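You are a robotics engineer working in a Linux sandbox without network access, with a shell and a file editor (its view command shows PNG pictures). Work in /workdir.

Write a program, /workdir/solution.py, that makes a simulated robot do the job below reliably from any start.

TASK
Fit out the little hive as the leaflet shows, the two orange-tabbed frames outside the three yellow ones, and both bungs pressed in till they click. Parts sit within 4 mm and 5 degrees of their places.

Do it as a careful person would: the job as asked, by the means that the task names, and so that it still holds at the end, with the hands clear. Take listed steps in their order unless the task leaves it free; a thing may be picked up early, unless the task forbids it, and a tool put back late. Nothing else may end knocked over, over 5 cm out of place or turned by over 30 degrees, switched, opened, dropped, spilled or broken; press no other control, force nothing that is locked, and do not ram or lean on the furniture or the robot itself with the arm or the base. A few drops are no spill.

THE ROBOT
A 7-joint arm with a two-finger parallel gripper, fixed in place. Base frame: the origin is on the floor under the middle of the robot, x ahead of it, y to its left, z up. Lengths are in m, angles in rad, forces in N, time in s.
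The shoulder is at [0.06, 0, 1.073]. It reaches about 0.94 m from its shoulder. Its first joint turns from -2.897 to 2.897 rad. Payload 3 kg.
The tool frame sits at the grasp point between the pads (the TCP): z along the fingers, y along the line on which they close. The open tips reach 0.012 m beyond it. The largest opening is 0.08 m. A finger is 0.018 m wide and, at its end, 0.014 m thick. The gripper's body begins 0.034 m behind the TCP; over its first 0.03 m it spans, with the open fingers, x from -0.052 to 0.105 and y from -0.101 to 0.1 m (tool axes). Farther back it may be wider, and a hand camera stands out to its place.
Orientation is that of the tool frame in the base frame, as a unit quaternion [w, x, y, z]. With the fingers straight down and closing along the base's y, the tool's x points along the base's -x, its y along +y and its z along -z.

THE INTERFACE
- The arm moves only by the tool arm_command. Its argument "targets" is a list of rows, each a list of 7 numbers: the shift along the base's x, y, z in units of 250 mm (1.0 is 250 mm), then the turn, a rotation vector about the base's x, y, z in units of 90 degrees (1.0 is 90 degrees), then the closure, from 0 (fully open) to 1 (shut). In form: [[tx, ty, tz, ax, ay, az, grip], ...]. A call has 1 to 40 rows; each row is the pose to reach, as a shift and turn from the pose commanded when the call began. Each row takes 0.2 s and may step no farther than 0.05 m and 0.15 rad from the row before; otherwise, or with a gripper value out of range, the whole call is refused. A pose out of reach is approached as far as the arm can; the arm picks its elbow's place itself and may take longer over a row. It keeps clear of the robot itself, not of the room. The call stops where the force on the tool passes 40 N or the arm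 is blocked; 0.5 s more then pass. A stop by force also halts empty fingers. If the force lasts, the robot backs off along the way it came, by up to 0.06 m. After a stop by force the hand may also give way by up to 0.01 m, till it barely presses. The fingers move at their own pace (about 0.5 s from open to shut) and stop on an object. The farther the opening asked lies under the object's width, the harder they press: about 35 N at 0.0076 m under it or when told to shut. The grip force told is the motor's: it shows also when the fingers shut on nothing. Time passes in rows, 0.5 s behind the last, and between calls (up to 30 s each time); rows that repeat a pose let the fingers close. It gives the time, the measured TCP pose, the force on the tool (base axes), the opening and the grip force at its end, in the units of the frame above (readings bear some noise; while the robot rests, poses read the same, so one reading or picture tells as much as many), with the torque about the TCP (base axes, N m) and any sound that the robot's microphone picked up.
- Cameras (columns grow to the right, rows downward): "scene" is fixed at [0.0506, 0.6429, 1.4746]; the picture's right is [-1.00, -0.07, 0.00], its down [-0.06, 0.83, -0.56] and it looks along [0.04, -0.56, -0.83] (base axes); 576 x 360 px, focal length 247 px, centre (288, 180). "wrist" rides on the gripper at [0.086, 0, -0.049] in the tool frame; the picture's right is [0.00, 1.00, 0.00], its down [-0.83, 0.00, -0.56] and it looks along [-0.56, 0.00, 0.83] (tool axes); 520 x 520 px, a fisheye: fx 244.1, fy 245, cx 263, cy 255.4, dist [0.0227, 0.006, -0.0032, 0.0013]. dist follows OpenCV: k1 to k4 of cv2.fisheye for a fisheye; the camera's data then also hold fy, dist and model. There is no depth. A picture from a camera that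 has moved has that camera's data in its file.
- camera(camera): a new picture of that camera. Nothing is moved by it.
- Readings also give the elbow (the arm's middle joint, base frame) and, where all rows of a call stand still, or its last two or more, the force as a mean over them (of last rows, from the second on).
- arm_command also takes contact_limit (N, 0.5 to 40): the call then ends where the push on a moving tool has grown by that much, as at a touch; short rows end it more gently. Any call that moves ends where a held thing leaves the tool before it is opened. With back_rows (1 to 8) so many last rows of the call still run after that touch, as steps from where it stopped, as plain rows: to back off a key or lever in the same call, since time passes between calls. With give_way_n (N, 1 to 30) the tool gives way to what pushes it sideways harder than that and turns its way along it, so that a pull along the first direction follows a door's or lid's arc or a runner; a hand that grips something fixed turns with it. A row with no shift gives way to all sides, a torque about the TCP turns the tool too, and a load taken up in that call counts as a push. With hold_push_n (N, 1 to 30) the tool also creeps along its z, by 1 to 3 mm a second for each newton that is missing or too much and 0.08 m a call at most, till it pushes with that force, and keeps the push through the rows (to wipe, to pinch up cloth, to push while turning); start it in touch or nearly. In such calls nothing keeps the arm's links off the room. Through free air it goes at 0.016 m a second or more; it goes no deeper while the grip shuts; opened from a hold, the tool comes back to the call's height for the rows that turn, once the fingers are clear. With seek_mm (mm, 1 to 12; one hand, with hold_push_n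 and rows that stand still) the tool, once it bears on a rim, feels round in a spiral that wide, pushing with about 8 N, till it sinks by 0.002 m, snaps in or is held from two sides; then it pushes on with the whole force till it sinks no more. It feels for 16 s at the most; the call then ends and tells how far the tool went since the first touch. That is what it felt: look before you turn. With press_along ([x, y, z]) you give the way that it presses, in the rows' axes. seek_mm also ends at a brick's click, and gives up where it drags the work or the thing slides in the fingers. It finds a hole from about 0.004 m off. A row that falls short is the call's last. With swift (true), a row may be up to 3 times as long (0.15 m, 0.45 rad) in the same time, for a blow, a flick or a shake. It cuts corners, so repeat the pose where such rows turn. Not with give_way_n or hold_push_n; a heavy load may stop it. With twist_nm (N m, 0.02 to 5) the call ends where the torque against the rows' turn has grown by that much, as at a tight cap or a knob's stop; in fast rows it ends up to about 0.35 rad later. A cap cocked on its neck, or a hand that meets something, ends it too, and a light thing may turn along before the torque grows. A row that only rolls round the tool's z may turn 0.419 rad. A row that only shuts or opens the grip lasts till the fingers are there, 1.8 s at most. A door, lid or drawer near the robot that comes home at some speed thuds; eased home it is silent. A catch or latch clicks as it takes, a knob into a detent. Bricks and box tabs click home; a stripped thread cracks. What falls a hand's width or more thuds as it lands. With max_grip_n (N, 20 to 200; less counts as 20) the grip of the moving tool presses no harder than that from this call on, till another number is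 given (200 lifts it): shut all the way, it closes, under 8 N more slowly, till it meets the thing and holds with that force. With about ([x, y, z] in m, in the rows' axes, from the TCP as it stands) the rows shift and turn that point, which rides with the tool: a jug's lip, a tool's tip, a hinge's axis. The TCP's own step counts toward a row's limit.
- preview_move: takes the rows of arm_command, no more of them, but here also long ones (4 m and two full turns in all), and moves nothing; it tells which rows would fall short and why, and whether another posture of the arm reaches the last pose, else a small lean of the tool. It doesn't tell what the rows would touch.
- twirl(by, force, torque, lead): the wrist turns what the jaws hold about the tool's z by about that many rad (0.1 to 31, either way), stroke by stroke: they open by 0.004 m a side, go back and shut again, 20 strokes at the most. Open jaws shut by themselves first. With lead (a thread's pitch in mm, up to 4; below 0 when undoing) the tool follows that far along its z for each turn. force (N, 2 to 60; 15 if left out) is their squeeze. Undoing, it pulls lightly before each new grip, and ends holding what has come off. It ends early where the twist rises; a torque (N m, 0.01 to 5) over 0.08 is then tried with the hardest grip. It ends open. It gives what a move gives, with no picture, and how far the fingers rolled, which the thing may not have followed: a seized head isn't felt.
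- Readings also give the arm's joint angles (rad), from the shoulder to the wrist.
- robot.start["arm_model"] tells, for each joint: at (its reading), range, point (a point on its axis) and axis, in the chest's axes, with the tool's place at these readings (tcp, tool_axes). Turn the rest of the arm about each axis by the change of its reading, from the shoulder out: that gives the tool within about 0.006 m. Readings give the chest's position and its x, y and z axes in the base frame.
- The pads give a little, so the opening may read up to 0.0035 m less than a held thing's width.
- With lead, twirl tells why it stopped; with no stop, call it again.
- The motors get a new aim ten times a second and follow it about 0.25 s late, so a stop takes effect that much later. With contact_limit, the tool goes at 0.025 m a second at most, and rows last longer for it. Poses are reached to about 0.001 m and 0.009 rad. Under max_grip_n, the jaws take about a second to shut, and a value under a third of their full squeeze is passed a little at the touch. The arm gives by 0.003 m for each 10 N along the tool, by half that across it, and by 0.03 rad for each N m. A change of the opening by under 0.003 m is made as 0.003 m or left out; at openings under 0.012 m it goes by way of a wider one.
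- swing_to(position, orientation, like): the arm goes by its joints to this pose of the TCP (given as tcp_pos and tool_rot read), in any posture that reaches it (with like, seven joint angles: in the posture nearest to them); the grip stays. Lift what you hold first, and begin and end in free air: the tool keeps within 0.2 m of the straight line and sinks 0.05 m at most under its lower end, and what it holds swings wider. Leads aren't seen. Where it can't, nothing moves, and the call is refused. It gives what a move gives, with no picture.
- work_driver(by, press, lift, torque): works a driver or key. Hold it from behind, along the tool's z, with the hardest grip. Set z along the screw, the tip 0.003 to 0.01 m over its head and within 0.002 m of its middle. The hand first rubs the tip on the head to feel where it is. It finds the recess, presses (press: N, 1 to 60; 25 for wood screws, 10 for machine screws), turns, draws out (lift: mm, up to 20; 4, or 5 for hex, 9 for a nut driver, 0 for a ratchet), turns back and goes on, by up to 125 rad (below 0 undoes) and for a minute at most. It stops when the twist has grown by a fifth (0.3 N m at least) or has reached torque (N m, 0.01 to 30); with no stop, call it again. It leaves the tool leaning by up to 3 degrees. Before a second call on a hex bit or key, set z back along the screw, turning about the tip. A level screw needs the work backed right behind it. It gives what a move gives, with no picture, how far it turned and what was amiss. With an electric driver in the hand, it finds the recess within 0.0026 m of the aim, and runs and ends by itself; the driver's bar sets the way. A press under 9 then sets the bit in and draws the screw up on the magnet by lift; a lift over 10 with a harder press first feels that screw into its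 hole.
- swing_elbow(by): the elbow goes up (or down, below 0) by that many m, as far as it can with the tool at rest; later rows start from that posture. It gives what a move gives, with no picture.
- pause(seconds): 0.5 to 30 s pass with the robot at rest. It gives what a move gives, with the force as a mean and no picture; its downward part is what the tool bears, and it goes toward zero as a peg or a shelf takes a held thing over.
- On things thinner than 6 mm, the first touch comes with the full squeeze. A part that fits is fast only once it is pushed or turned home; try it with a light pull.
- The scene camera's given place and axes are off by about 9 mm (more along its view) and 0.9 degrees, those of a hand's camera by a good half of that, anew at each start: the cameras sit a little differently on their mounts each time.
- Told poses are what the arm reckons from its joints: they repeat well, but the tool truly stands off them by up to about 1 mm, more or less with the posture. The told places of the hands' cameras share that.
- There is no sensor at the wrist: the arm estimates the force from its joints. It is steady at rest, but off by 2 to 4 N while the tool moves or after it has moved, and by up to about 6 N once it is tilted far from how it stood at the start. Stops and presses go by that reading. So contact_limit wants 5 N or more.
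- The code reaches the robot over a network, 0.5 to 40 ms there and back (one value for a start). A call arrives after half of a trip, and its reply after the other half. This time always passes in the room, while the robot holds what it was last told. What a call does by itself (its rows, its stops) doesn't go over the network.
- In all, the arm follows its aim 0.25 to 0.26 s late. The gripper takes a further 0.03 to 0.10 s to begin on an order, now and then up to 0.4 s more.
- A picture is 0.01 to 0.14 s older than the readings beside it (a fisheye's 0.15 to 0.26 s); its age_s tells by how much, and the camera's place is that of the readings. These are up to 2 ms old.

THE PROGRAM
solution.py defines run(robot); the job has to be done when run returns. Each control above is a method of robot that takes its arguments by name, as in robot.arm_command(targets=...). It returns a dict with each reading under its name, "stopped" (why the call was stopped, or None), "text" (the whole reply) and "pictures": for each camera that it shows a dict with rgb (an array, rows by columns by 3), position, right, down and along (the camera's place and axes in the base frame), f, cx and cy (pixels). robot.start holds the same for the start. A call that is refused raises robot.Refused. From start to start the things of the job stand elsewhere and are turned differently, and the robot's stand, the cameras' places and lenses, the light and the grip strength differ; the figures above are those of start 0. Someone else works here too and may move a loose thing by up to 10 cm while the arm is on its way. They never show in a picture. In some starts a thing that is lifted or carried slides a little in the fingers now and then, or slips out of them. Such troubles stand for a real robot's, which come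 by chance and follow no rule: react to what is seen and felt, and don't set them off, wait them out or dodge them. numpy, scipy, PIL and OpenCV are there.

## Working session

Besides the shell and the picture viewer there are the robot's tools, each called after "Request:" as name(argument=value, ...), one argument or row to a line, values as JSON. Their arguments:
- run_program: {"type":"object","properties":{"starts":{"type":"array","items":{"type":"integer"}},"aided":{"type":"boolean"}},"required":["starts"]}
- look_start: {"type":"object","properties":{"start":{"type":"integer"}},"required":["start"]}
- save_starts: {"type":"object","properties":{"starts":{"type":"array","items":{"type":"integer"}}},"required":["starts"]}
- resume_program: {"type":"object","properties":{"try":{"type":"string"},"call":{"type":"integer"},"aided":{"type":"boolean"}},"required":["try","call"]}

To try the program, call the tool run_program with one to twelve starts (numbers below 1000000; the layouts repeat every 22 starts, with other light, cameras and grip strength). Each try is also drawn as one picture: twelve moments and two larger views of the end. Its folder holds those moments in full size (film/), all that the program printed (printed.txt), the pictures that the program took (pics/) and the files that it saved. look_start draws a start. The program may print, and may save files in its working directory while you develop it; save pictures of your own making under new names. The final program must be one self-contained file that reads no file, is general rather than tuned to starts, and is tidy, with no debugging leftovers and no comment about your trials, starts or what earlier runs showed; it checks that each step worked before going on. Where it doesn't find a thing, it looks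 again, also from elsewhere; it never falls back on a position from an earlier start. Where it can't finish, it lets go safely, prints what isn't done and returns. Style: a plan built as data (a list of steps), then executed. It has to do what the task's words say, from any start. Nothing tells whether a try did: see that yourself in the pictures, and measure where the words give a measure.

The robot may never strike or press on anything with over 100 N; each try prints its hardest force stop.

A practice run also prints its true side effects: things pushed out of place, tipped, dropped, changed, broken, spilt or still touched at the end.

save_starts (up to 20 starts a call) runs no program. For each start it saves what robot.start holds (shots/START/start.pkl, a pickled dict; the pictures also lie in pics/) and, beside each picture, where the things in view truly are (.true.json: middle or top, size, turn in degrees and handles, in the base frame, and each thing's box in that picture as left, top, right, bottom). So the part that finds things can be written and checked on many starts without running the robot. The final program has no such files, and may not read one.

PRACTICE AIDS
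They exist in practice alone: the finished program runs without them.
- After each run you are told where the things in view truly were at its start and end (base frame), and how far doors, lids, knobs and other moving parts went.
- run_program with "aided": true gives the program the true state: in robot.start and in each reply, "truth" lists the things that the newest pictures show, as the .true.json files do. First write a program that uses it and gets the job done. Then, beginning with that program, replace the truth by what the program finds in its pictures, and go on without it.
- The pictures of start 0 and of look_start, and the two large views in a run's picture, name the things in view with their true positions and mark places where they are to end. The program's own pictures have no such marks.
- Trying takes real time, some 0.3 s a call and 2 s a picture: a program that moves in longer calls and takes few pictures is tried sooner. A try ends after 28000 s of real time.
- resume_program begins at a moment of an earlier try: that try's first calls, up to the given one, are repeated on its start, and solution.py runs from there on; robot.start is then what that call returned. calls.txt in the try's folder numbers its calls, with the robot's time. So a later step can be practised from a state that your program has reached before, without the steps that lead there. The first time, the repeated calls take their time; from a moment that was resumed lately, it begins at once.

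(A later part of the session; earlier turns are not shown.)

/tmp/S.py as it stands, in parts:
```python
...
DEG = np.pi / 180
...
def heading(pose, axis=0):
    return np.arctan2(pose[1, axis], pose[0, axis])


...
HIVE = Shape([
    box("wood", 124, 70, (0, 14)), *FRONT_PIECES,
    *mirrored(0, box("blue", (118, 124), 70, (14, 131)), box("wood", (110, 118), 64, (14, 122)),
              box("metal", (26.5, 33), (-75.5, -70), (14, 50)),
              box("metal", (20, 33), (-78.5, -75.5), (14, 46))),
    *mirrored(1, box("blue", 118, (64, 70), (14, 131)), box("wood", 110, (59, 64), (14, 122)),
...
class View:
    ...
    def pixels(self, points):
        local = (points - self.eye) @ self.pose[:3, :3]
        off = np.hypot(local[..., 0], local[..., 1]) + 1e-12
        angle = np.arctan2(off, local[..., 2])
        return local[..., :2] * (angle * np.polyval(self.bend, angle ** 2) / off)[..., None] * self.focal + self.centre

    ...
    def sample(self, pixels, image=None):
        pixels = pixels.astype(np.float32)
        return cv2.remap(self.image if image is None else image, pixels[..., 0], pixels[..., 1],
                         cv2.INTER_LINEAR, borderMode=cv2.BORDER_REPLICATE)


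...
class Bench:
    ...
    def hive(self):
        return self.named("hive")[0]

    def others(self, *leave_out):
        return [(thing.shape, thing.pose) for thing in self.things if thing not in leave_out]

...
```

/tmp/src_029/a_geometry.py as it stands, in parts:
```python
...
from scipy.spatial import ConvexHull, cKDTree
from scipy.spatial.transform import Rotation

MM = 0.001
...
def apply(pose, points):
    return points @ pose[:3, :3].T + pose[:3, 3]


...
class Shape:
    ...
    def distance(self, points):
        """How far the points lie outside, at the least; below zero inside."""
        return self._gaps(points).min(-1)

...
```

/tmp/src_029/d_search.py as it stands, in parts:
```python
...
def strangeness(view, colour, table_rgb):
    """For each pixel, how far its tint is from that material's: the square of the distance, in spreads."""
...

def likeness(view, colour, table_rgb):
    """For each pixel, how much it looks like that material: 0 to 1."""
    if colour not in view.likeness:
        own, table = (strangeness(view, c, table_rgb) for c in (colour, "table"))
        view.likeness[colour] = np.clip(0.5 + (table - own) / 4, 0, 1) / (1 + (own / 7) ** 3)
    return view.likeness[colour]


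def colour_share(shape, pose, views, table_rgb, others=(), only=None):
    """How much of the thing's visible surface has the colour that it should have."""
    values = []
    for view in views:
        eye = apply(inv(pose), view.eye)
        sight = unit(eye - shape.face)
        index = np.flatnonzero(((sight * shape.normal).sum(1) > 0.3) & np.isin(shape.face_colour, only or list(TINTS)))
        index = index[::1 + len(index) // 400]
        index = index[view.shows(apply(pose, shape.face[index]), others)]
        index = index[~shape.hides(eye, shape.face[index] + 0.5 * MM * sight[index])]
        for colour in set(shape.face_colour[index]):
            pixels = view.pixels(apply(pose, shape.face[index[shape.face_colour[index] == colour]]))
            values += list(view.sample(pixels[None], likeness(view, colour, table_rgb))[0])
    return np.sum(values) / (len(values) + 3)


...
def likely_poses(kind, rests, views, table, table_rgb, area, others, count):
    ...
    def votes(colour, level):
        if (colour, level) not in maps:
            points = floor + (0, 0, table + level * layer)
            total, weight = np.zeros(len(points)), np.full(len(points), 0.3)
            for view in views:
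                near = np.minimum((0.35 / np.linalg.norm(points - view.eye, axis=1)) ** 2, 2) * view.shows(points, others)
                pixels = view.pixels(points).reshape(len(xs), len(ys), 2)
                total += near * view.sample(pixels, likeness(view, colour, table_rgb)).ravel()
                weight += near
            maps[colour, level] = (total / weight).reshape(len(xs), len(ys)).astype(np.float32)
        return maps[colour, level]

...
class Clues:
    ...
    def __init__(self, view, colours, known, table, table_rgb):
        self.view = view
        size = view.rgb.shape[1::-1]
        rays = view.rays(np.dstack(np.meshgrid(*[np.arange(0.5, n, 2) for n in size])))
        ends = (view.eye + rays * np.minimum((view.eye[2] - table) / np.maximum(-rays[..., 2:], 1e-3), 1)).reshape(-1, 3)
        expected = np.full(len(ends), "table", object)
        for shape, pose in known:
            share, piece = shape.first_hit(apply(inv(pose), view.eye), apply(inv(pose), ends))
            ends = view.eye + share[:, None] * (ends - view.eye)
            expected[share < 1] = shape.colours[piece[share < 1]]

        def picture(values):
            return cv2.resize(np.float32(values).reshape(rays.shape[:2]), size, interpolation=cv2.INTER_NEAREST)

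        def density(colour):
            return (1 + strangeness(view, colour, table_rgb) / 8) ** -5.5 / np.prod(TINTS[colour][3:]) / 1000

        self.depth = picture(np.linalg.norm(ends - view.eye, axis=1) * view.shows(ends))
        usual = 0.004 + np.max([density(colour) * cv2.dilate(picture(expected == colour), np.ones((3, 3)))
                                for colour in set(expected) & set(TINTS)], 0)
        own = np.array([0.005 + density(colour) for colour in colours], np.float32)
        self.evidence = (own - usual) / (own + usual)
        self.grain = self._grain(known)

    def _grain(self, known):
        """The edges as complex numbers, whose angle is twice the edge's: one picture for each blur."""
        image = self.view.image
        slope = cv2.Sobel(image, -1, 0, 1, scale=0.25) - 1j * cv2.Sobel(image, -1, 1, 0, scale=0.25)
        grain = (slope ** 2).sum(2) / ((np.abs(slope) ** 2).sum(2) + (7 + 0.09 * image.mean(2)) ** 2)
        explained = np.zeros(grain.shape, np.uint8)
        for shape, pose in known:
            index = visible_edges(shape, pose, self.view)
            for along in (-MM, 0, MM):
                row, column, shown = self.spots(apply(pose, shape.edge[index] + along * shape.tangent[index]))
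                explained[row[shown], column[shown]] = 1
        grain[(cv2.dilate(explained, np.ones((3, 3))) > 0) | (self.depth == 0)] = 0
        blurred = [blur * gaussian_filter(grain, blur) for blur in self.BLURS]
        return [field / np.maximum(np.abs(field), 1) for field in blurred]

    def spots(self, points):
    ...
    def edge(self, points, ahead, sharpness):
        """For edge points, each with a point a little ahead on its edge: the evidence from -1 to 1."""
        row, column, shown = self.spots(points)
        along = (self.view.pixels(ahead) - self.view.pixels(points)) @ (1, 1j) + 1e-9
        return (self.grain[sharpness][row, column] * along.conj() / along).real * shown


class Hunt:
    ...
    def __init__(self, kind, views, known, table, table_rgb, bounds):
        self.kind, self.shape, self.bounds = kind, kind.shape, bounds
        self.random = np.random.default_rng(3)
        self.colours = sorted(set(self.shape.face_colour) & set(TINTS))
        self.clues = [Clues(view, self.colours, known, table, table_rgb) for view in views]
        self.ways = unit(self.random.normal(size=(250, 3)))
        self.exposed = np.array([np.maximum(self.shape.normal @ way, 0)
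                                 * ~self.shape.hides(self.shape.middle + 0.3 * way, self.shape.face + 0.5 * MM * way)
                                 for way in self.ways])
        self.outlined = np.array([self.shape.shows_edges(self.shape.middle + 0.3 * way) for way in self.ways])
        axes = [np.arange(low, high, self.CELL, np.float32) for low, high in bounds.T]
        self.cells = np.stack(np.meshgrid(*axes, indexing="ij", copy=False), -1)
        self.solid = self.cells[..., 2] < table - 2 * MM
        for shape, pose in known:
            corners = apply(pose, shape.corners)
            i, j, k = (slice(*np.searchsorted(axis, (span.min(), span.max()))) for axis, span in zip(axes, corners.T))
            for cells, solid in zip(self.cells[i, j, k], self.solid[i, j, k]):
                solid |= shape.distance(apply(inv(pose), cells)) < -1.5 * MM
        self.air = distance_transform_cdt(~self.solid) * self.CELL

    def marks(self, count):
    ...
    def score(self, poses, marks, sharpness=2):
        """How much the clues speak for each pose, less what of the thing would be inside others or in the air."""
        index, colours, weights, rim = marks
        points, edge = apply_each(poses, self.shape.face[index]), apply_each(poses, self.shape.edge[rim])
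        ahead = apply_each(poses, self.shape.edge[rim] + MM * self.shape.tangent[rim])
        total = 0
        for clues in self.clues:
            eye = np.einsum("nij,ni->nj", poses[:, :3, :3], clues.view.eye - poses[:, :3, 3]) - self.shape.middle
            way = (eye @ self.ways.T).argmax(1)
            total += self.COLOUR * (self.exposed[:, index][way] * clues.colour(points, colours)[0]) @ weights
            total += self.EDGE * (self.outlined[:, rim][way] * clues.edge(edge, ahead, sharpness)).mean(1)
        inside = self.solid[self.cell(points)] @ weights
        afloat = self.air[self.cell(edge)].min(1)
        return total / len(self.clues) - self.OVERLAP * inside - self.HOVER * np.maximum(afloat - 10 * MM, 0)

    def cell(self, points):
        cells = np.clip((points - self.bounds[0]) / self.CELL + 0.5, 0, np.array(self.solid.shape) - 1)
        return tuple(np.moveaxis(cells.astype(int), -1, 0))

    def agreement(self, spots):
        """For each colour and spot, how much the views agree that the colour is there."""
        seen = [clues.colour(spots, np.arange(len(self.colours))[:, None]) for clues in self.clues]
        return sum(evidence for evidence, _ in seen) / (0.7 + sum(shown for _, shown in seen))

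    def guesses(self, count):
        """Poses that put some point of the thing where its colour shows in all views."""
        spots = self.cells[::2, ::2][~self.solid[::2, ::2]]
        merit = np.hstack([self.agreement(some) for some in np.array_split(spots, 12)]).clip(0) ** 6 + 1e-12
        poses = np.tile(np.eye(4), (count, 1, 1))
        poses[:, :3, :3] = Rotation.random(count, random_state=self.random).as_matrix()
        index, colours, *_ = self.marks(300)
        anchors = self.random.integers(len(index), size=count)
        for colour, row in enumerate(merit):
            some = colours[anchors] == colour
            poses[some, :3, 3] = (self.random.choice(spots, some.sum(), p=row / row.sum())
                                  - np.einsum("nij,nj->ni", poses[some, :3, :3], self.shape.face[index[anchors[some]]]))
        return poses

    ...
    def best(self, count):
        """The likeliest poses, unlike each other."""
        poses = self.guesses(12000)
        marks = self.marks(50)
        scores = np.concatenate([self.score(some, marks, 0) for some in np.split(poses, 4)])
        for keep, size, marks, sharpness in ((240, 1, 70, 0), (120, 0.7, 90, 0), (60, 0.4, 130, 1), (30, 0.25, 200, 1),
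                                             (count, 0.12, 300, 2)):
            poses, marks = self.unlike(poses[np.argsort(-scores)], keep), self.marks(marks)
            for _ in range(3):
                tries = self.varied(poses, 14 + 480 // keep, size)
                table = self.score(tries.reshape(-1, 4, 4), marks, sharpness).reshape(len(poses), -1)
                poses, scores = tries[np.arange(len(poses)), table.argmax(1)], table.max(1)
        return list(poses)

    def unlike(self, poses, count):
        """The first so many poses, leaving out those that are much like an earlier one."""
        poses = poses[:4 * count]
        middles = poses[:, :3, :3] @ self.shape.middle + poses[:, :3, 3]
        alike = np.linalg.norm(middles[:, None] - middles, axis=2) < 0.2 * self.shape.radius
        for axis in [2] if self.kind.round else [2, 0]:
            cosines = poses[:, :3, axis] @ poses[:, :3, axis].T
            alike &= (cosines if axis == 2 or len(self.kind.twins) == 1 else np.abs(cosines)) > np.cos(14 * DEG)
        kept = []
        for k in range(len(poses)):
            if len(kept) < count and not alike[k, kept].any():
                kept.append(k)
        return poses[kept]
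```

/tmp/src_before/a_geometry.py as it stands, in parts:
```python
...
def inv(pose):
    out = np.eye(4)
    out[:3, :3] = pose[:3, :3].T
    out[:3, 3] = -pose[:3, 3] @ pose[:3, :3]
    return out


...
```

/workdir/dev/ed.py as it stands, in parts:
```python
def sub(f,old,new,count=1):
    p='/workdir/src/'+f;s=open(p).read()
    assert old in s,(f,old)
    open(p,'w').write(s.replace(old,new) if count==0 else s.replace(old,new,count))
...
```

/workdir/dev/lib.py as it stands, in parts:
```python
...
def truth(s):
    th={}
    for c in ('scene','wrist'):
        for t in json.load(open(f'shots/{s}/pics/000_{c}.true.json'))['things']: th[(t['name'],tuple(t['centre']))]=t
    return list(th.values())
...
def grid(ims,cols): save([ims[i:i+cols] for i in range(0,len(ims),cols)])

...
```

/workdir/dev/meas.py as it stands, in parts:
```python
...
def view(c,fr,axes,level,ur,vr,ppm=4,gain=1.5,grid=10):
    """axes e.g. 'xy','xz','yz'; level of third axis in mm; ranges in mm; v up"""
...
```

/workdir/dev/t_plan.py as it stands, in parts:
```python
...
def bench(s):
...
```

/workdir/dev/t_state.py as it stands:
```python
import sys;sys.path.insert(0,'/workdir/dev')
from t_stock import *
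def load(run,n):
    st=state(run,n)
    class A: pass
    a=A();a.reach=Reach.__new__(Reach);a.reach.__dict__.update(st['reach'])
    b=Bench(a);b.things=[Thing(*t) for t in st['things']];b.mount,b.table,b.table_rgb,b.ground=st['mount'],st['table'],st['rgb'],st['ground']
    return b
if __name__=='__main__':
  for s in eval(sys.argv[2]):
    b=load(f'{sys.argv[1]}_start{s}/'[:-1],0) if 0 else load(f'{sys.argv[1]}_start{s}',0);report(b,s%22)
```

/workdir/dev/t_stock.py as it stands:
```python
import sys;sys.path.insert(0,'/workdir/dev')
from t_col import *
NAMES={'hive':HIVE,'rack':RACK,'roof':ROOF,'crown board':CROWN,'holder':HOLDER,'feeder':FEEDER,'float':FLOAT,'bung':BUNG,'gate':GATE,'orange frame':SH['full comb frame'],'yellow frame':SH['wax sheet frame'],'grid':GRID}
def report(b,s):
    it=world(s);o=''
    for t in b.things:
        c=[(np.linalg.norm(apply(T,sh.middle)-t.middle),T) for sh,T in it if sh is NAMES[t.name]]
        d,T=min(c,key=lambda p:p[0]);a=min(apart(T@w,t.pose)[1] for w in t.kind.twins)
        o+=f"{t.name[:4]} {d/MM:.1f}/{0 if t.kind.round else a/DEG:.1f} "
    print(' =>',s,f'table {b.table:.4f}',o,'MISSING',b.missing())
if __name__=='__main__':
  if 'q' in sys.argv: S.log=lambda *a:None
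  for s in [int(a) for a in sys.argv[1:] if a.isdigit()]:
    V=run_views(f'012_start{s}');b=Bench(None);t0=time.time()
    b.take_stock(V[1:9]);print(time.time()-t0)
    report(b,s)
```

```bash
cd /workdir; cat dev/t_stock2.py; cat dev/t_65.py; cat dev/t_moved.py; cat dev/ed.py; cat dev/sh.sh; ls runs; df -h /workdir /tmp; free -m
```

```text
import sys;sys.path.insert(0,'/workdir/dev')
from lib import *
import resource
S.log=lambda *a:None
for s in eval(sys.argv[1]):
    V=run_views(f'024_start{s}');b=Bench(None);t0=time.time()
    b.take_stock(V[1:10] if len(sys.argv)<3 else V[0:9])
    g=b.named('gate')
    print(s,round(time.time()-t0,1),'missing',b.missing(),[(x.middle.round(4).tolist(),round(np.arccos(x.pose[2,2])/DEG)) for x in g],resource.getrusage(0).ru_maxrss//1024,'MB',flush=True)
import sys;sys.path.insert(0,'/workdir/dev')
from t_moved import *
from plan_lay import draw
st=pickle.load(open('runs/029_start65/state8.pkl','rb'))
b=bench(65%22);b.things=[Thing(*t) for t in st['things']];b.table=st['table'];b.ground=st['ground'];b.arm.reach.__dict__.update(st['reach'])
h=b.hive;b.moved(h,shift(.6238,.2985,b.table)@turn(z=95*DEG))
g=b.named('gate')[0];g.pose=shift(.4965,.2753,.7526)@turn(z=20*DEG)@turn(x=-90*DEG)@shift(*-GATE.middle)
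pickle.dump(([(x.name,x.pose,x.fitted) for x in b.things],8,b.things.index(g)),open('/tmp/stuck_21_8_65.pkl','wb'))
P=Planner(b);s=PLAN[8];print(b.room([(GATE,g.pose)],g),P.hinders(h.pose,s,PLAN[8:]),len(P.usable(g,[g.pose],g.kind.grips)),len(P.usable(g,[g.pose],g.kind.all_grips)))
t0=time.time();print(P.hive_move([s],PLAN[8:]),time.time()-t0)
n=0;ims=[draw(b.others())]
for _,spot in P.spots(h,raised(h.kind.rests[0],b.table)):
    w=P.to_spot(h,spot,h.kind.grips);n+=1
    if w and n<400:
        poses={t:spot@inv(h.pose)@t.pose for t in b.whole(h)};Q=P.supposing(poses)
        print(n,spot[:2,3].round(2),round(heading(spot)/DEG),P.hinders(spot,s,PLAN[8:]),len(Q.usable(g,[g.pose],g.kind.grips,1)),end=' | ')
print(n);print(route(b,8))
grid(ims,2)
"""at each step, displace the part by 4..10 cm (several samples, the most cramped first) and see whether a route exists"""
import sys;sys.path.insert(0,'/workdir/dev')
from t_plan import *
S.log=lambda *a:None
def route(b,n,only=None):
    P=Planner(b);st=PLAN[n];todo=PLAN[n:];o=''
    for k in range(6):
        w=P.hive_move(todo if st.covers else todo[:1],todo)
        if w: d,a=apart(b.hive.pose,w.goal);o+=f'HIVE {d/MM:.0f}mm {a/DEG:.0f}deg ';b.moved(b.hive,w.rest);continue
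        th=only or [t for t in b.named(st.part) if not t.fitted][0]
        w=P.next_move(th,st)
        if not w: return o+'STUCK',False
        tag=f'{lean_of(th.pose@w.grip.pose)/DEG:.0f}>{lean_of(w.goal@w.grip.pose)/DEG:.0f}'+('' if w.grip in th.kind.grips else 'odd')
        if w.final: th.pose=b.named(st.base)[0].pose@st.seat;th.fitted=True;return o+tag,True
        o+=f'[{tag} {apart(th.pose,w.goal)[0]/MM:.0f}] ';th.pose=w.rest
    return o+'LOOP',False
def clone(b):
    c=copy.copy(b);c.things=[Thing(t.name,t.pose.copy(),t.fitted) for t in b.things];return c
if __name__=='__main__':
  seed=int(sys.argv[2]) if len(sys.argv)>2 else 0
  for s in eval(sys.argv[1]):
    b=bench(s);rng=np.random.default_rng(s+100*seed);t0=time.time()
    for n,st in enumerate(PLAN):
        if n>=6:
            w=Planner(b).hive_move(PLAN[n:] if st.covers else PLAN[n:n+1],PLAN[n:])
            if w: b.moved(b.hive,w.rest)
            th=[t for t in b.named(st.part) if not t.fitted][0];c=[]
            for _ in range(200):
                a=rng.uniform(0,7);T=shift(*(rng.uniform(.04,.1)*np.array([np.cos(a),np.sin(a),0])))@th.pose
                room=clearance([(th.shape,T)],b.others(th))
                if room>3*MM and b.on_ground(th.shape,T,30*MM) and b.arm.reach.radius(T[:3,3])<max(.8,b.arm.reach.radius(th.pose[:3,3])):
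                    c.append((min(gap((th.shape,T),o,.06) for o in b.others(th) if o[0].high[2]>.045 or o[1][2,3]>.8),T))
                if len(c)==6: break
            if c:
                g,T=min(c,key=lambda p:p[0]);bb=clone(b);t=bb.things[b.things.index(th)];t.pose=T;t1=time.time()
                near=min((x for x in b.things if x is not th),key=lambda x:gap((th.shape,T),(x.shape,x.pose),.06)).name
                keep=clone(bb);o,ok=route(bb,n,t)
                print(f'{s:2d} {st.part:12s} gap {g/MM:2.0f} {near:12s} {o} ({time.time()-t1:.0f}s)',flush=True)
                if not ok: pickle.dump(([(x.name,x.pose,x.fitted) for x in keep.things],n,b.things.index(th)),open(f'/tmp/stuck_{s}_{n}_{seed}.pkl','wb'))
        o,ok=route(b,n) if n>=6 else ('',False)
        if not ok:
            th=[t for t in b.named(st.part) if not t.fitted][0]
            if n<6:
                w=Planner(b).hive_move(PLAN[n:n+1],PLAN[n:])
                if w: b.moved(b.hive,w.rest)
            th.pose=b.named(st.base)[0].pose@st.seat;th.fitted=True
def sub(f,old,new,count=1):
    p='/workdir/src/'+f;s=open(p).read()
    assert old in s,(f,old)
    open(p,'w').write(s.replace(old,new) if count==0 else s.replace(old,new,count))
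def between(f,a,b,new):
    p='/workdir/src/'+f;s=open(p).read()
    i=s.index(a);j=s.index(b,i) if b else len(s)
    open(p,'w').write(s[:i]+new+s[j:])
short () 
{ 
    sed -E 's/stopped in row ([0-9]+): the force on the tool changed.*as the tool got/touch \1/; s/: the held thing left the tool; the commanded pose is now the measured one/ LEFT/' | grep -v -E '^(tcp_pos|tool_rot|force|wrist_t|gripper_w|grip_f|joint|elbow|chest|time_s)' | cut -c1-${1:-150}
}
export OMP_NUM_THREADS=1 OPENBLAS_NUM_THREADS=1
two() { python3 $1 "$2" "${@:4}" > /tmp/a.txt 2>&1 & python3 $1 "$3" "${@:4}" > /tmp/b.txt 2>&1; wait; cat /tmp/a.txt /tmp/b.txt; }
002_start1
004_start4
005_start4
006_start4
007_start4
008_start4
009_start0
009_start1
009_start10
009_start11
009_start2
009_start3
009_start5
009_start6
009_start7
009_start8
009_start9
010_start4
011_start0
012_start1
012_start11
012_start12
012_start16
012_start20
012_start21
012_start7
012_start8
013_start4
014_start4
015_start0
015_start2
015_start3
015_start4
016_start1
016_start10
016_start11
016_start12
016_start13
016_start2
016_start3
016_start4
016_start5
016_start6
016_start8
016_start9
017_start5
018_start0
018_start1
018_start14
018_start15
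018_start16
018_start17
018_start18
018_start19
018_start20
018_start21
018_start7
018_start9
019_start1
019_start13
019_start16
019_start17
019_start2
019_start3
019_start4
019_start5
019_start6
019_start9
020_start0
020_start10
020_start13
020_start2
020_start21
020_start3
020_start4
020_start7
021_start30
021_start31
021_start32
021_start33
021_start34
021_start35
021_start36
021_start37
021_start38
021_start39
021_start40
021_start41
022_start0
022_start1
022_start10
022_start13
022_start2
022_start21
022_start3
022_start4
022_start7
022_start8
023_start1
024_start42
024_start43
024_start44
024_start45
024_start46
024_start47
024_start48
024_start49
024_start50
024_start51
025_start52
025_start53
025_start54
025_start55
025_start56
025_start57
025_start58
025_start59
025_start60
025_start61
026_start56
027_start55
028_start59
029_start62
029_start63
029_start64
029_start65
029_start66
029_start67
029_start68
029_start69
029_start70
029_start71
Filesystem      Size  Used Avail Use% Mounted on
/dev/vda        252G  5.3G   76G   7% /
/dev/vda        252G  5.3G   76G   7% /
               total        used        free      shared  buff/cache   available
Mem:            3984         359        3482          13         366        3625
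Swap:              0           0           0
```

```bash
cd /workdir; ls runs/029_start62; cat runs/029_start62/printed.txt | tail -20; tail -5 runs/029_start62/calls.txt; tail -5 runs/029_start62/log.txt; cat dev/lib.py; source dev/sh.sh; python3 dev/t_stock2.py '[42]'
```

```text
calls.txt
film
film.png
log.txt
pics
printed.txt
solution.py
21 34.2 s arm_command
22 34.2 s camera
23 35.6 s swing_to
24 37.1 s arm_command
25 37.2 s camera
grid [0.5, 0.49, 0.15, 0.11, 0.04, 0.01, 0.01, 0.0, 0.0, 0.0]
feeder [0.59, 0.59, 0.59, 0.16, 0.12]
float [0.64, 0.64, 0.31, 0.16, 0.15]
bung [0.68, 0.68, 0.16, 0.11, 0.1, 0.08, 0.06]
holder [0.61, 0.59, 0.42, 0.22, 0.21]
import sys,glob,json,os,time
import numpy as np,cv2
from PIL import Image
os.chdir('/workdir')
src=''.join(open(f).read() for f in sorted(glob.glob('src/*.py')))
import types
S=types.ModuleType('S'); sys.modules['S']=S; open('/tmp/S.py','w').write(src); exec(compile(src,'/tmp/S.py','exec'),S.__dict__)
globals().update({k:v for k,v in S.__dict__.items() if not k.startswith('__')})
def pic(p):
    c=json.load(open(p+'.json')); c['rgb']=np.array(Image.open(p+'.png').convert('RGB')); return c
_c=pic('start0/pics/000_wrist'); 
def _told(c):
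    T=shift(*c['position']); T[:3,:3]=Rotation.from_matrix(np.array([c['right'],c['down'],c['along']]).T).as_matrix(); return T
def tool_of(r):
    q=r['tool_rot']; T=shift(*r['tcp_pos']); T[:3,:3]=Rotation.from_quat([*q[1:],q[0]]).as_matrix(); return T
def run_views(run,mount=np.zeros(6),opening=0.08):
    import pickle
    d=glob.glob(f'runs/{run}')+glob.glob(f'runs/{run}_*'); d=d[0]; s=int(d.split('start')[1])
    fs=sorted(glob.glob(d+'/pics/*wrist.png'),key=lambda f:int(f.split('/')[-1].split('_')[0])); cs=[pic(f[:-4]) for f in fs]
    st=pickle.load(open(f'shots/{s if os.path.exists(f"shots/{s}") else s%22}/start.pkl','rb'))
    M=inv(_told(st['pictures']['wrist']))@tool_of(st)
    return [View(c,_told(c)@M,opening,mount) for c in cs]
def truth(s):
    th={}
    for c in ('scene','wrist'):
        for t in json.load(open(f'shots/{s}/pics/000_{c}.true.json'))['things']: th[(t['name'],tuple(t['centre']))]=t
    return list(th.values())
def true_pose(t,shape):
    R=turn(z=t['yaw']*DEG)
    if t['tilt'] and 'gate' in t['name']: R=R@turn(x=t['tilt']*DEG)
    return shift(*t['centre'])@R@shift(*-shape.middle)
def overlay(view,items,n=640,pad=1.15,gain=1.4,others=(),dots=True,centre=None,radius=None):
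    sh,T=items[0]; c=apply(T,sh.middle if centre is None else np.array(centre)*MM); rad=(sh.radius if radius is None else radius*MM)*pad
    d=unit(c-view.eye); u=unit(np.cross(d,[0,0,1.]) if abs(d[2])<0.97 else np.cross(d,view.pose[:3,1])); v=np.cross(d,u)
    a=(np.arange(n)+.5)/n*2*rad-rad
    P=c+a[None,:,None]*u+a[:,None,None]*v
    m=view.pixels(P).astype(np.float32); im=cv2.remap(view.rgb,m[...,0],m[...,1],cv2.INTER_CUBIC)
    im=np.clip(255*(im/255.)**(1/gain),0,255).astype(np.uint8)
    L=np.linalg.norm(c-view.eye)
    for sh,T in items:
        if not dots: break
        i=visible_edges(sh,T,view,others); p=apply(T,sh.edge[i])-view.eye; p=p*(L/(p@d))[:,None]
        for x,y in zip((p@u+rad)/2/rad*n-.5,(p@v+rad)/2/rad*n-.5):
            if abs(x)<3000 and abs(y)<3000: cv2.circle(im,(int(x*16),int(y*16)),20,(255,0,0),-1,cv2.LINE_AA,4)
    return im
def save(rows,f='dev/m.png'):
    rs=[]
    for r in rows:
        if not len(r): continue
        h=max(i.shape[0] for i in r); rs.append(np.hstack([np.pad(i,((0,h-i.shape[0]),(0,4),(0,0))) for i in r]))
    w=max(r.shape[1] for r in rs)
    Image.fromarray(np.vstack([np.pad(r,((0,4),(0,w-r.shape[1]),(0,0))) for r in rs])).save(f)
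def grid(ims,cols): save([ims[i:i+cols] for i in range(0,len(ims),cols)])

def refine_model(shape,T,V,sym=(0,1),others=(),show=True,free=(2,3,4),widths=(3,2,1.5,1,1),minw=6):
    """solve for a shift of each axis-aligned plane (mm)"""
    E=[Edges(shape,T,v,others,6) for v in V]; E=[e for e in E if len(e.index)>3]
    keys={}
    def key(p,n):
        a=int(np.abs(n).argmax())
        if abs(n[a])<0.999:
            if shape.smooth.any() and abs(n[2])<0.01: return ('r',round(float(np.hypot(p[0] if abs(p[0])<.04 else abs(p[0])-.07,p[1]))*1000),1),1
            return ('s',round(float(p@n)*1000,1),round(abs(n[2]),1)),1
        c=round(p[a]*1000,2); s=int(np.sign(n[a]))
        if a in sym and c<0: return ('xyz'[a],-c,-s),1
        return ('xyz'[a],c,s),1
    rows=[]
    for e in E:
        r=[]
        for k,i in enumerate(e.index):
            p=shape.edge[i];n1,n2=shape.one[i],shape.two[i];g=e.rate[k]@T[:3,:3]
            if shape.smooth[i]: r.append([(keys.setdefault(key(p,unit(n1+n2)+[0.01,0.05,0])[0],len(keys)),g@unit(n1+n2))]);continue
            A=np.linalg.pinv(np.array([n1,n2]))
            r.append([(keys.setdefault(key(p,n)[0],len(keys)),g@A[:,j]) for j,n in enumerate((n1,n2))])
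        rows.append(r)
    Js=[]
    for e,r in zip(E,rows):
        J=np.zeros((len(r),len(keys)))
        for k,x in enumerate(r):
            for j,g in x: J[k,j]+=g*0.0015
        Js.append(np.c_[J,(e.jacobian(T)*[.02,.02,.02,.002,.002,.002])[:,list(free)]])
    a=settle(E,Js,np.zeros(Js[0].shape[1]),widths)
    W=sum((J**2).T@e.match(J@a,1)[1] for e,J in zip(E,Js))
    if show:
        print(' | '.join(f"{k[0]}{k[1]:g}{'+' if k[2]>0 else '-'} -> {k[1]+(k[2] if k[0] in 'xyz' else 1)*a[j]*1.5:.1f} ({W[j]:.0f})" for k,j in sorted(keys.items()) if W[j]>minw))
        print('pose',np.round(a[len(keys):]*np.array([1.146,1.146,1.146,2,2,2])[list(free)],2))
    return a

def state(run,n):
    import pickle
    return pickle.load(open((glob.glob(f'runs/{run}')+glob.glob(f'runs/{run}*'))[0]+f'/state{n}.pkl','rb'))
def named_views(run,opening=0.08):
    d=(glob.glob(f'runs/{run}')+glob.glob(f'runs/{run}*'))[0]
    V=run_views(run,state(run,0)['mount'],opening)
    return dict(zip([int(os.path.basename(f).split('_')[0]) for f in sorted(glob.glob(d+'/pics/*wrist.png'),key=lambda f:int(f.split('/')[-1].split('_')[0]))],V))
42 28.7 missing [] [([0.3838, 0.0822, 0.7516], 90)] 751 MB
```

```bash
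cd /workdir; cp -r src /tmp/src_029b; cat > /tmp/e.py <<'E'
import sys;sys.path.insert(0,'/workdir/dev')
from ed import *
sub('d_search.py','''def likeness(view, colour, table_rgb):
    """For each pixel, how much it looks like that material: 0 to 1."""
    if colour not in view.likeness:
        own, table = (strangeness(view, c, table_rgb) for c in (colour, "table"))
        view.likeness[colour] = np.clip(0.5 + (table - own) / 4, 0, 1) / (1 + (own / 7) ** 3)
    return view.likeness[colour]
''','''def likeness(view, pixels, colour, table_rgb):
    """For each of the pixels, how much it looks like that material: 0 to 1."""
    if colour not in view.likeness:
        own, table = (strangeness(view, c, table_rgb) for c in (colour, "table"))
        view.likeness[colour] = np.uint8(0.5 + 255 * np.clip(0.5 + (table - own) / 4, 0, 1) / (1 + (own / 7) ** 3))
    return view.sample(pixels, view.likeness[colour]) / 255
''')
sub('d_search.py','values += list(view.sample(pixels[None], likeness(view, colour, table_rgb))[0])','values += list(likeness(view, pixels[None], colour, table_rgb)[0])')
sub('d_search.py','view.sample(pixels, likeness(view, colour, table_rgb)).ravel()','likeness(view, pixels, colour, table_rgb).ravel()')
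sub('d_search.py','self.evidence = (own - usual) / (own + usual)','self.evidence = np.float16((own - usual) / (own + usual))')
sub('d_search.py','''        """The edges as complex numbers, whose angle is twice the edge's: one picture for each blur."""''','''        """The edges as vectors, whose angle is twice the edge's: one picture for each blur."""''')
sub('d_search.py','''        blurred = [blur * gaussian_filter(grain, blur) for blur in self.BLURS]
        return [field / np.maximum(np.abs(field), 1) for field in blurred]
''','''        blurred = (blur * gaussian_filter(grain, blur) for blur in self.BLURS)
        return [np.int8(np.round(127 * np.array([one.real, one.imag]) / np.maximum(np.abs(one), 1))) for one in blurred]
''')
sub('d_search.py','''        return (self.grain[sharpness][row, column] * along.conj() / along).real * shown
''','''        twice, (x, y) = along / along.conj(), self.grain[sharpness][:, row, column]
        return (x * twice.real + y * twice.imag) / 127 * shown
''')
sub('d_search.py','''        axes = [np.arange(low, high, self.CELL, np.float32) for low, high in bounds.T]
        self.cells = np.stack(np.meshgrid(*axes, indexing="ij", copy=False), -1)
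        self.solid = self.cells[..., 2] < table - 2 * MM
        for shape, pose in known:
            corners = apply(pose, shape.corners)
            i, j, k = (slice(*np.searchsorted(axis, (span.min(), span.max()))) for axis, span in zip(axes, corners.T))
            for cells, solid in zip(self.cells[i, j, k], self.solid[i, j, k]):
                solid |= shape.distance(apply(inv(pose), cells)) < -1.5 * MM
        self.air = distance_transform_cdt(~self.solid) * self.CELL
''','''        xs, ys, zs = axes = [np.arange(low, high, self.CELL) for low, high in bounds.T]
        self.solid = np.tile(zs < table - 2 * MM, (len(xs), len(ys), 1))
        for shape, pose in known:
            corners = apply(pose, shape.corners)
            i, j, k = (slice(*np.searchsorted(axis, (span.min(), span.max()))) for axis, span in zip(axes, corners.T))
            for x, solid in zip(xs[i], self.solid[i, j, k]):
                cells = np.stack(np.broadcast_arrays(x, ys[j, None], zs[k]), -1)
                solid |= shape.distance(apply(inv(pose), cells)) < -1.5 * MM
        self.air = distance_transform_cdt(~self.solid).astype(np.uint8)
''')
sub('d_search.py','afloat = self.air[self.cell(edge)].min(1)','afloat = self.air[self.cell(edge)].min(1) * self.CELL')
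sub('d_search.py','''        spots = self.cells[::2, ::2][~self.solid[::2, ::2]]
''','''        spots = self.bounds[0] + np.argwhere(~self.solid[::2, ::2]) * (2, 2, 1) * self.CELL
''')
sub('d_search.py','np.array_split(spots, 12)','np.array_split(spots, 30)')
sub('d_search.py','np.split(poses, 4)','np.split(poses, 12)')
sub('d_search.py','''                table = self.score(tries.reshape(-1, 4, 4), marks, sharpness).reshape(len(poses), -1)
''','''                table = np.concatenate([self.score(some, marks, sharpness)
                                        for some in np.array_split(tries.reshape(-1, 4, 4), 4)]).reshape(len(poses), -1)
''')
sub('d_search.py','np.linalg.norm(middles[:, None] - middles, axis=2) < 0.2','cdist(middles, middles) < 0.2')
sub('a_geometry.py','from scipy.spatial.transform','from scipy.spatial.distance import cdist\nfrom scipy.spatial.transform')
sub('d_search.py','return sum(evidence for evidence, _ in seen) /','return sum(np.float32(evidence) for evidence, _ in seen) /')
sub('d_search.py','.clip(0) ** 6 + 1e-12','.clip(0).astype(float) ** 6 + 1e-12')
E
python3 /tmp/e.py; grep -n "likeness(" dev/*.py | head; source dev/sh.sh; python3 dev/t_mem.py 42
```

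```text
bare 10
loaded 111 143
views 146 146
   mount_from_features 217 146 -> 217
hive 219 219
crown board 220 219
roof 220 219
orange frame 220 219
yellow frame 220 219
grid 220 219
feeder 220 219
float 220 219
bung 220 219
   likely_poses 224 219 -> 224
holder 224 224
   __init__ 244 224 -> 272
   __init__ 251 272 -> 280
   __init__ 259 280 -> 292
   __init__ 293 295 -> 327
   __init__ 293 224 -> 327
   search 293 327
   seen 293 327
29.984779357910156 [] [0.38381338 0.08216054 0.75158449] 293 327
```

```bash
cd /workdir; source dev/sh.sh; cat dev/t_cases.py | head -60; cat dev/t_plan.py; cat dev/plan_lay.py; grep -v -E "confirm|in hand" runs/029_start65/log.txt | sed -n '/== gate/,$p' | cut -c1-200
```

```text
"""t_cases.py PART(0/1/all) [filter words]"""
import sys;sys.path.insert(0,'/workdir/dev')
from t_state import *
import glob
S.log=lambda *a:None
import os;R=float(os.environ.get("R",.22));exec(os.environ.get("X",""),S.__dict__)
def get(key):
    c=pickle.load(open(f'/tmp/cases/{key}.pkl','rb'));b=Bench(None)
    b.things=[Thing(*t) for t in c['things']];b.mount,b.table,b.table_rgb,b.ground=c['mount'],c['table'],c['rgb'],c['ground']
    for t in b.things: t.pose[:3,:3]=Rotation.from_matrix(t.pose[:3,:3]).as_matrix()
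    views=[]
    for d in c['views']:
        T=d['told'];v=View(dict(rgb=cv2.imdecode(d['png'],1),f=d['focal'][0],fy=d['focal'][1],cx=d['centre'][0],cy=d['centre'][1],dist=list(d['bend'][:-1][::-1]),position=T[:3,3],right=T[:3,0],down=T[:3,1],along=T[:3,2]),d['tool'],d['opening'],b.mount);views.append(v)
    th=Thing(c['name'],shift(*c['spot'])@shift(*-KINDS[c['name']].shape.middle));b.things.append(th)
    return b,th,views,c['truth']
def keys(): return sorted(f.split('/')[-1][:-4] for f in glob.glob('/tmp/cases/*.pkl'))
def one(key):
    b,th,views,t=get(key);t0=time.time()
    ok=b.search(th,views,th.middle[:2]+np.array([[-R],[R]]));seen=ok and b.is_seen(th,views)
    d=np.linalg.norm(th.middle-t['centre'])/MM;a=abs(np.arccos(th.pose[2,2].clip(-1,1))/DEG-t['tilt'])
    good=d<6 and a<10
    print(f"{key:18s} {th.name:13s} z{t['centre'][2]} t{t['tilt']:<4} d{d:<4.0f} a{a:<4.0f} seen {int(seen)} {'ok' if good and seen else 'UNSEEN' if good else 'WRONG' if seen else 'MISS'} {time.time()-t0:.0f}s",flush=True)
if __name__=='__main__':
    K=keys()
    if len(sys.argv)>2: K=[k for k in K if k in sys.argv[2:]]
    for k in (K if sys.argv[1]=='all' else K[int(sys.argv[1])::2]): one(k)
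import sys;sys.path.insert(0,'/workdir/dev')
from t_stock import *
class FakeArm:
    def __init__(s,st): s.reach=Reach(st)
def bench(s):
    st=pickle.load(open(f'shots/{s}/start.pkl','rb'));b=Bench(FakeArm(st))
    for sh,T in world(s):
        n=[k for k,v in NAMES.items() if v is sh][0]
        T=T.copy()
        if sh is HIVE or abs(apply(T,sh.corners)[:,2].min()-0.74)<0.002: T[2,3]+=0.74-apply(T,sh.corners)[:,2].min()
        b.things.append(Thing(n,T))
    b.ground=ConvexHull(np.vstack([apply(p,sh.corners)[:,:2] for sh,p in b.others()])).equations
    return b
if __name__=='__main__':
  for s in eval(sys.argv[1]):
    b=bench(s);P=Planner(b);o=f'{s:2d} ';t0=time.time()
    for st in PLAN:
        base=b.named(st.base)[0];seat=base.pose@st.seat
        th=[t for t in b.named(st.part) if not t.fitted][0]
        goals=[(raised(seat@turn(x=st.slant)@w,f),f/0.02) for w in th.kind.twins for f in np.arange(0,st.fall+MM,4*MM)]
        G=[g for g in th.kind.grips if g.square]
        w=P.best(th,th.pose,goals,G)
        if w: o+=f'{st.part[:2]}{lean_of(w.goal@w.grip.pose)/DEG:.0f}/{(w.opening-w.grip.width)/2/MM:.0f} '
        else:
            a=P.best(th,th.pose,[(th.pose,0)],th.kind.grips); c=any(P.best(th,g,[(g,0)],G) for g,_ in goals)
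            o+=f"{st.part[:2].upper()}[{'%.0f'%(lean_of(th.pose@a.grip.pose)/DEG) if a else 'NOPICK'}{',r%.0f'%(np.arcsin(abs((th.pose@a.grip.pose)[2,1]))/DEG) if a and not a.grip.square else ''}{'' if c else ' NOSEAT'}] "
        th.pose=seat;th.fitted=True
    print(o,f'{time.time()-t0:.0f}s',flush=True)
import sys;sys.path.insert(0,'/workdir/dev')
from t_col import *
import pickle
def draw(items,title='',sc=420):
    im=np.full((int(.72*sc),int(1.15*sc),3),255,np.uint8)
    P=lambda p:np.c_[(0.8-p[:,1])*sc,(1.02-p[:,0])*sc].astype(np.int32)
    for r in (0.53,0.79): cv2.circle(im,tuple(int(v) for v in P(np.array([[0.06,0]]))[0]),int(r*sc),(200,200,200),1)
    col={'blue':(80,140,220),'wood':(200,160,100),'dark':(60,60,60),'green':(0,140,0),'red':(230,0,0),'gold':(220,150,0),'pine':(230,210,150),'cork':(170,110,50),'slate':(150,150,170),'metal':(255,0,255),'hand':(0,0,0)}
    for sh,T in items:
        for c,pc in zip(sh.colours,sh.pieces):
            h=cv2.convexHull(P(apply(T,pc)))
            if c=='hand': cv2.polylines(im,[h],True,(0,0,0))
            else: cv2.fillConvexPoly(im,h,col.get(c,(180,180,0)))
    cv2.putText(im,title,(3,20),0,0.6,(0,0,0),2)
    return im
if __name__=='__main__':
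    ims=[]
    for s in range(22):
        it=world(s);st=pickle.load(open(f'shots/{s}/start.pkl','rb'));R=Reach(st)
        T=[T for sh,T in it if sh is ROOF][0]
        ang=wrap(2*(heading(T)-R.azimuth(T[:3,3])))/2/DEG
        print(s,'shoulder',R.shoulder.round(3),'roof r %.3f ang %.0f'%(R.radius(T[:3,3]),ang))
        ims.append(draw(it,str(s)))
    grid(ims,4)
== gate in front of the entrance 421.4
  way hive False True 0.0 0.0 11.0 27.0 [624.06, 298.63, 740.59] 0.0 True
   grip 10.9 32.2 [-0.3, -0.4, -0.2, -0.1, 0.2, -0.1]
   dragged [-1.7, 1.8, -0.1, 0.0, 0.0, -0.1] [-4.4, 1.3, 0.8] 10.9
  way gate False False 22.74 16.0 15.0 31.0 [502.78, -106.56, 744.13] 61.0 True
   grip 15.5 31.8 [0.1, 0.7, -0.1, -0.0, -0.2, 0.1]
   stop: stopped in row 6: the held thing left the tool; the commanded pose is now the measured one [] [0.7, -2.2, -2.3] [0.02, 0.0, 0.04]
  TROUBLE stopped in row 6: the held thing left the tool; the commanded pose is now the measured one
   search gate [603.31, 602.97, 602.53, 601.89, 601.79, 601.63, 601.58, 601.48] [[496.0, 275.0, 753.0]]
   seen gate 0.7 0.96 [496.52, 275.33, 752.59] 90.0
   search gate [660.0, 658.67, 658.67, 658.52, 658.26, 657.92, 657.69, 657.55] [[496.0, 275.0, 753.0]]
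   seen gate 0.73 0.98 [496.56, 275.37, 752.59] 90.0
```

View /workdir/runs/029_start65/film.png

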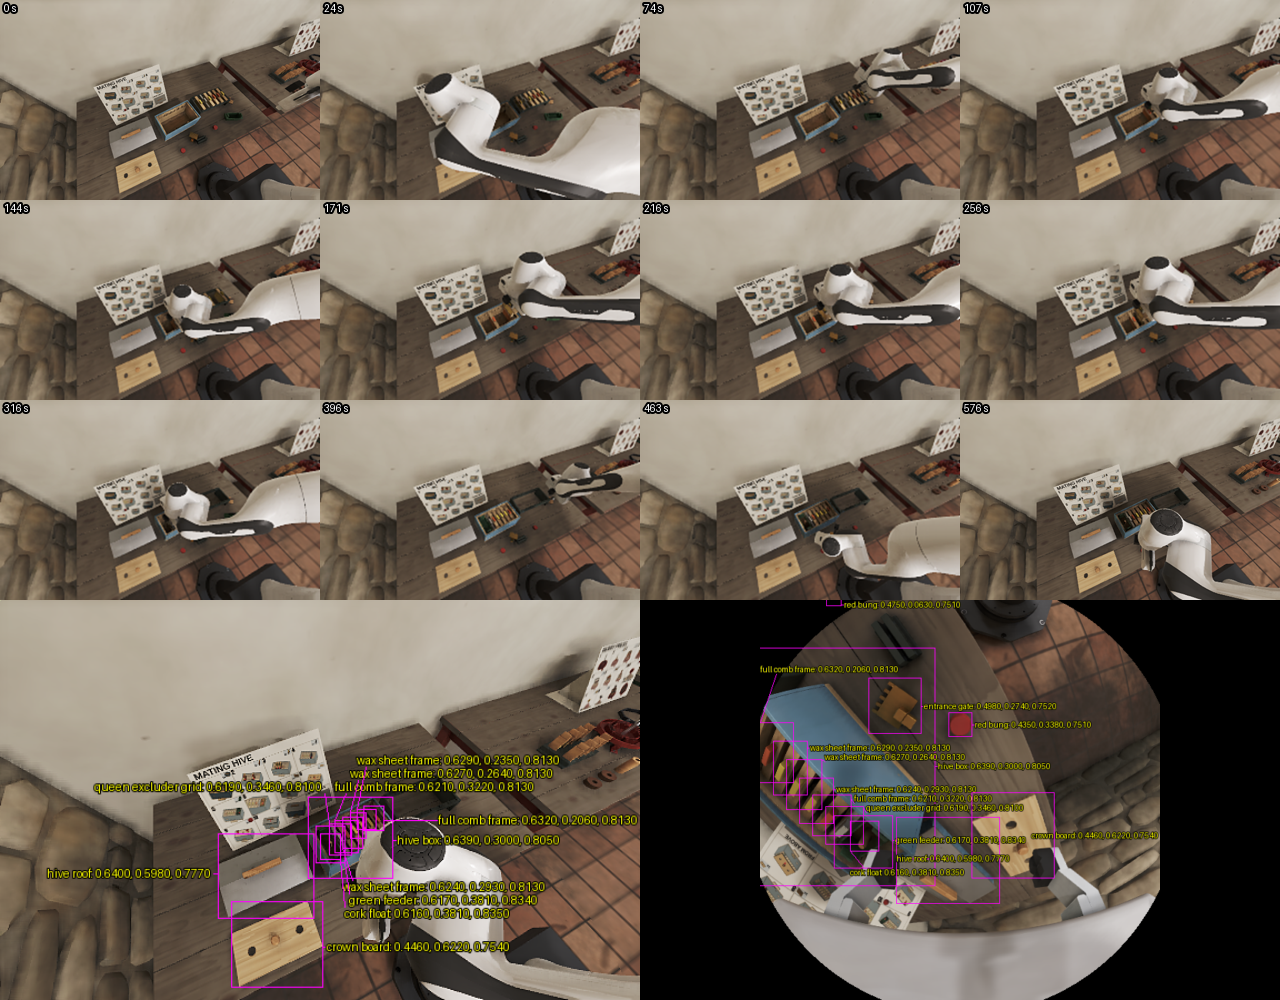

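```bash
cd /workdir; source dev/sh.sh; for r in runs/02[1459]_start*; do grep -E "^==|TROUBLE|   seen|  way" $r/log.txt | awk -v r=$(basename $r) '/^==/{s=$0} /way/{w=$0} /TROUBLE/{t=1;tr=$0;next} /seen/{if(t){print r, substr(tr,11,45),"|",$0; t=0}}' ; done | cut -c1-170
python3 - <<'E'
import sys;sys.path.insert(0,'/workdir/dev')
from t_plan import *
for s in range(22):
    T=truth(s);b=bench(s);h=b.hive
    L=[t for t in T if 'leaf' in t['name']]
    print(s,h.pose[:2,3].round(2),round(heading(h.pose)/DEG),[(t['centre'],t['size'],t['yaw']) for t in L][:1], sorted({t['name'] for t in T}) if s==0 else '')
E
```

```text
021_start31 the fingers missed the feeder |    seen feeder 0.56 0.94 [470.72, 53.02, 764.34] 0.57
021_start33 the float has shifted too far in the fingers |    seen float 0.66 0.95 [606.72, -142.46, 763.62] 0.0
021_start33 the float has shifted too far in the fingers |    seen float 0.65 0.95 [603.9, -142.64, 763.62] 0.0
021_start33 the float has shifted too far in the fingers |    seen float 0.66 0.95 [602.63, -141.29, 763.62] 0.0
021_start33 stopped in row 6: the held thing left the too |    seen gate 0.64 0.95 [677.62, 27.23, 749.66] 61.0
021_start33 stopped in row 10: the held thing left the to |    seen bung 0.67 0.79 [593.36, 306.61, 752.12] 180.0
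021_start33 the bung slipped out of the fingers |    seen bung 0.65 0.78 [565.76, 436.01, 752.12] 180.0
021_start34 the fingers missed the bung |    seen bung 0.7 0.87 [531.49, 242.35, 751.45] 0.0
021_start34 the hand met something on its way to the roof |    seen roof 0.7 0.9 [764.14, 509.71, 776.95] 0.0
021_start34 the hand met something on its way to the roof |    seen roof 0.71 0.89 [764.17, 509.55, 776.95] 0.0
021_start35 the gate slipped out of the fingers |    seen gate 0.59 0.96 [538.65, -88.08, 749.13] 61.0
021_start35 stopped in row 7: the held thing left the too |    seen gate 0.72 0.95 [518.23, -129.96, 752.09] 90.0
021_start35 the fingers missed the bung |    seen bung 0.68 0.97 [491.5, 317.06, 751.59] 0.0
021_start36 the fingers missed the feeder |    seen feeder 0.57 0.94 [652.84, -13.35, 766.19] 0.0
021_start36 stopped in row 6: the held thing left the too |    seen gate 0.69 0.92 [575.93, 22.41, 752.19] 90.0
021_start36 the gate does not go in |    seen gate 0.71 0.96 [574.23, 19.76, 752.19] 90.0
021_start36 stopped in row 22: the held thing left the to |    seen bung 0.62 0.76 [643.27, 154.23, 751.69] 180.0
021_start37 the fingers missed the feeder |    seen feeder 0.58 0.86 [498.44, -57.02, 765.87] 0.0
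021_start37 stopped in row 9: the held thing left the too |    seen gate 0.7 0.98 [487.5, -154.21, 751.87] 90.0
021_start37 the hand met something on its way to the gate |    seen gate 0.65 0.98 [480.24, -120.21, 751.87] 90.0
021_start39 stopped in row 20: the held thing left the to |    seen float 0.64 0.85 [594.88, -70.97, 756.55] 90.0
021_start39 the float slipped out of the fingers |    seen float 0.69 0.96 [539.6, -119.65, 762.55] 0.0
021_start41 the fingers missed the bung |    seen bung 0.7 0.95 [451.7, 451.74, 751.03] 0.0
024_start42 the fingers missed the bung |    seen bung 0.7 0.94 [523.5, 504.53, 751.09] 0.0
024_start44 stopped in row 9: the held thing left the too |    seen float 0.64 0.93 [563.98, -116.35, 762.65] 0.0
024_start44 the hand met something on its way to the roof |    seen roof 0.75 0.91 [779.22, 512.24, 776.65] 0.0
024_start44 the hand met something on its way to the roof |    seen roof 0.75 0.91 [779.01, 512.28, 776.65] 0.0
024_start45 the float does not go in |    seen float 0.67 0.91 [591.03, -229.13, 762.2] 0.0
024_start47 stopped in row 4: the held thing left the too |    seen crown board 0.83 0.92 [553.85, 469.55, 754.11] 0.0
024_start47 the crown board does not go in |    seen crown board 0.81 0.92 [553.94, 470.79, 754.11] 0.0
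024_start48 the crown board does not go in |    seen crown board 0.87 0.91 [511.64, 481.97, 754.36] 0.0
024_start51 stopped in row 4: the held thing left the too |    seen orange frame 0.54 0.92 [705.39, -74.9, 797.08] 0.0
024_start51 stopped in row 4: the held thing left the too |    seen yellow frame 0.63 0.86 [703.07, -37.24, 797.08] 0.0
025_start52 stopped in row 12: the held thing left the to |    seen feeder 0.57 0.92 [595.45, -220.46, 761.73] 90.0
025_start52 stopped in row 8: the held thing left the too |    seen feeder 0.61 0.89 [508.23, -154.32, 761.73] 90.0
025_start53 the fingers missed the float |    seen float 0.6 0.89 [522.51, -35.64, 763.45] 0.0
025_start56 stopped in row 5: the held thing left the too |    seen crown board 0.87 0.91 [573.22, 564.93, 754.85] 0.0
025_start56 the fingers missed the bung |    seen bung 0.63 0.97 [629.42, 235.06, 751.85] 0.0
025_start59 the roof does not go in |    seen roof 0.83 0.97 [698.47, 557.06, 776.95] 0.0
025_start60 the fingers missed the float |    seen float 0.67 0.98 [585.74, -131.38, 763.24] 0.0
029_start63 the fingers missed the float |    seen float 0.69 0.72 [520.11, -196.74, 763.48] 0.0
029_start65 stopped in row 6: the held thing left the too |    seen gate 0.7 0.96 [496.52, 275.33, 752.59] 90.0
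029_start69 stopped in row 4: the held thing left the too |    seen orange frame 0.7 0.91 [753.6, -211.73, 795.01] 0.87
029_start69 the gate slipped out of the fingers |    seen gate 0.69 0.81 [771.52, 2.55, 765.6] 146.95
0 [0.76 0.27] -3 [] ['cork float', 'crown board', 'entrance gate', 'full comb frame', 'green feeder', 'hive box', 'hive roof', 'queen excluder grid', 'red bung', 'wax sheet frame']
1 [0.73 0.22] -88 [] 
2 [0.77 0.15] 30 [] 
3 [0.75 0.13] 8 [] 
4 [0.69 0.1 ] 177 [] 
5 [0.69 0.31] -90 [] 
6 [0.7  0.13] -164 [] 
7 [0.75 0.21] -83 [] 
8 [0.8 0.2] -88 [] 
9 [0.7  0.31] 80 [] 
10 [0.7  0.22] -127 [] 
11 [0.81 0.23] 8 [] 
12 [0.76 0.22] 94 [] 
13 [0.68 0.15] 7 [] 
14 [0.8  0.21] -96 [] 
15 [0.7  0.18] -177 [] 
16 [0.68 0.19] -173 [] 
17 [0.77 0.17] -90 [] 
18 [0.72 0.28] -92 [] 
19 [0.65 0.23] -80 [] 
20 [0.54 0.35] 86 [] 
21 [0.61 0.3 ] 95 [] 
```

```bash
cd /workdir; source dev/sh.sh; cat > dev/v_table.py <<'E'
import sys;sys.path.insert(0,'/workdir/dev')
from t_plan import *
ims=[];sc=230
for s in range(22):
    b=bench(s);c=pic(f'shots/{s}/pics/000_scene')
    X,Y=np.meshgrid(np.arange(1.25,0.2,-1/sc),np.arange(0.9,-0.5,-1/sc),indexing='ij')
    P=np.dstack([X,Y,0*X+.74])-c['position'];z=P@c['along']
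    im=cv2.remap(c['rgb'],np.float32(c['cx']+c['f']*(P@c['right'])/z),np.float32(c['cy']+c['f']*(P@c['down'])/z),cv2.INTER_CUBIC)
    im=np.uint8(255*(im/255.)**.7)
    px=lambda p:np.c_[(0.9-p[:,1])*sc,(1.25-p[:,0])*sc].astype(np.int32)
    feet=np.vstack([apply(p,sh.corners)[:,:2] for sh,p in b.others()])
    cv2.polylines(im,[cv2.convexHull(px(feet))],True,(0,255,0))
    hv=apply(b.hive.pose,HIVE.corners)[:,:2];ring=np.array([(np.cos(a),np.sin(a)) for a in np.arange(16)*np.pi/8])*.08
    cv2.polylines(im,[cv2.convexHull(px((hv[:,None]+ring).reshape(-1,2)))],True,(255,0,0))
    cv2.putText(im,str(s),(3,20),0,0.6,(255,255,0),2);ims.append(im)
grid(ims,4)
E
python3 dev/v_table.py
```

```text
(no output)
```

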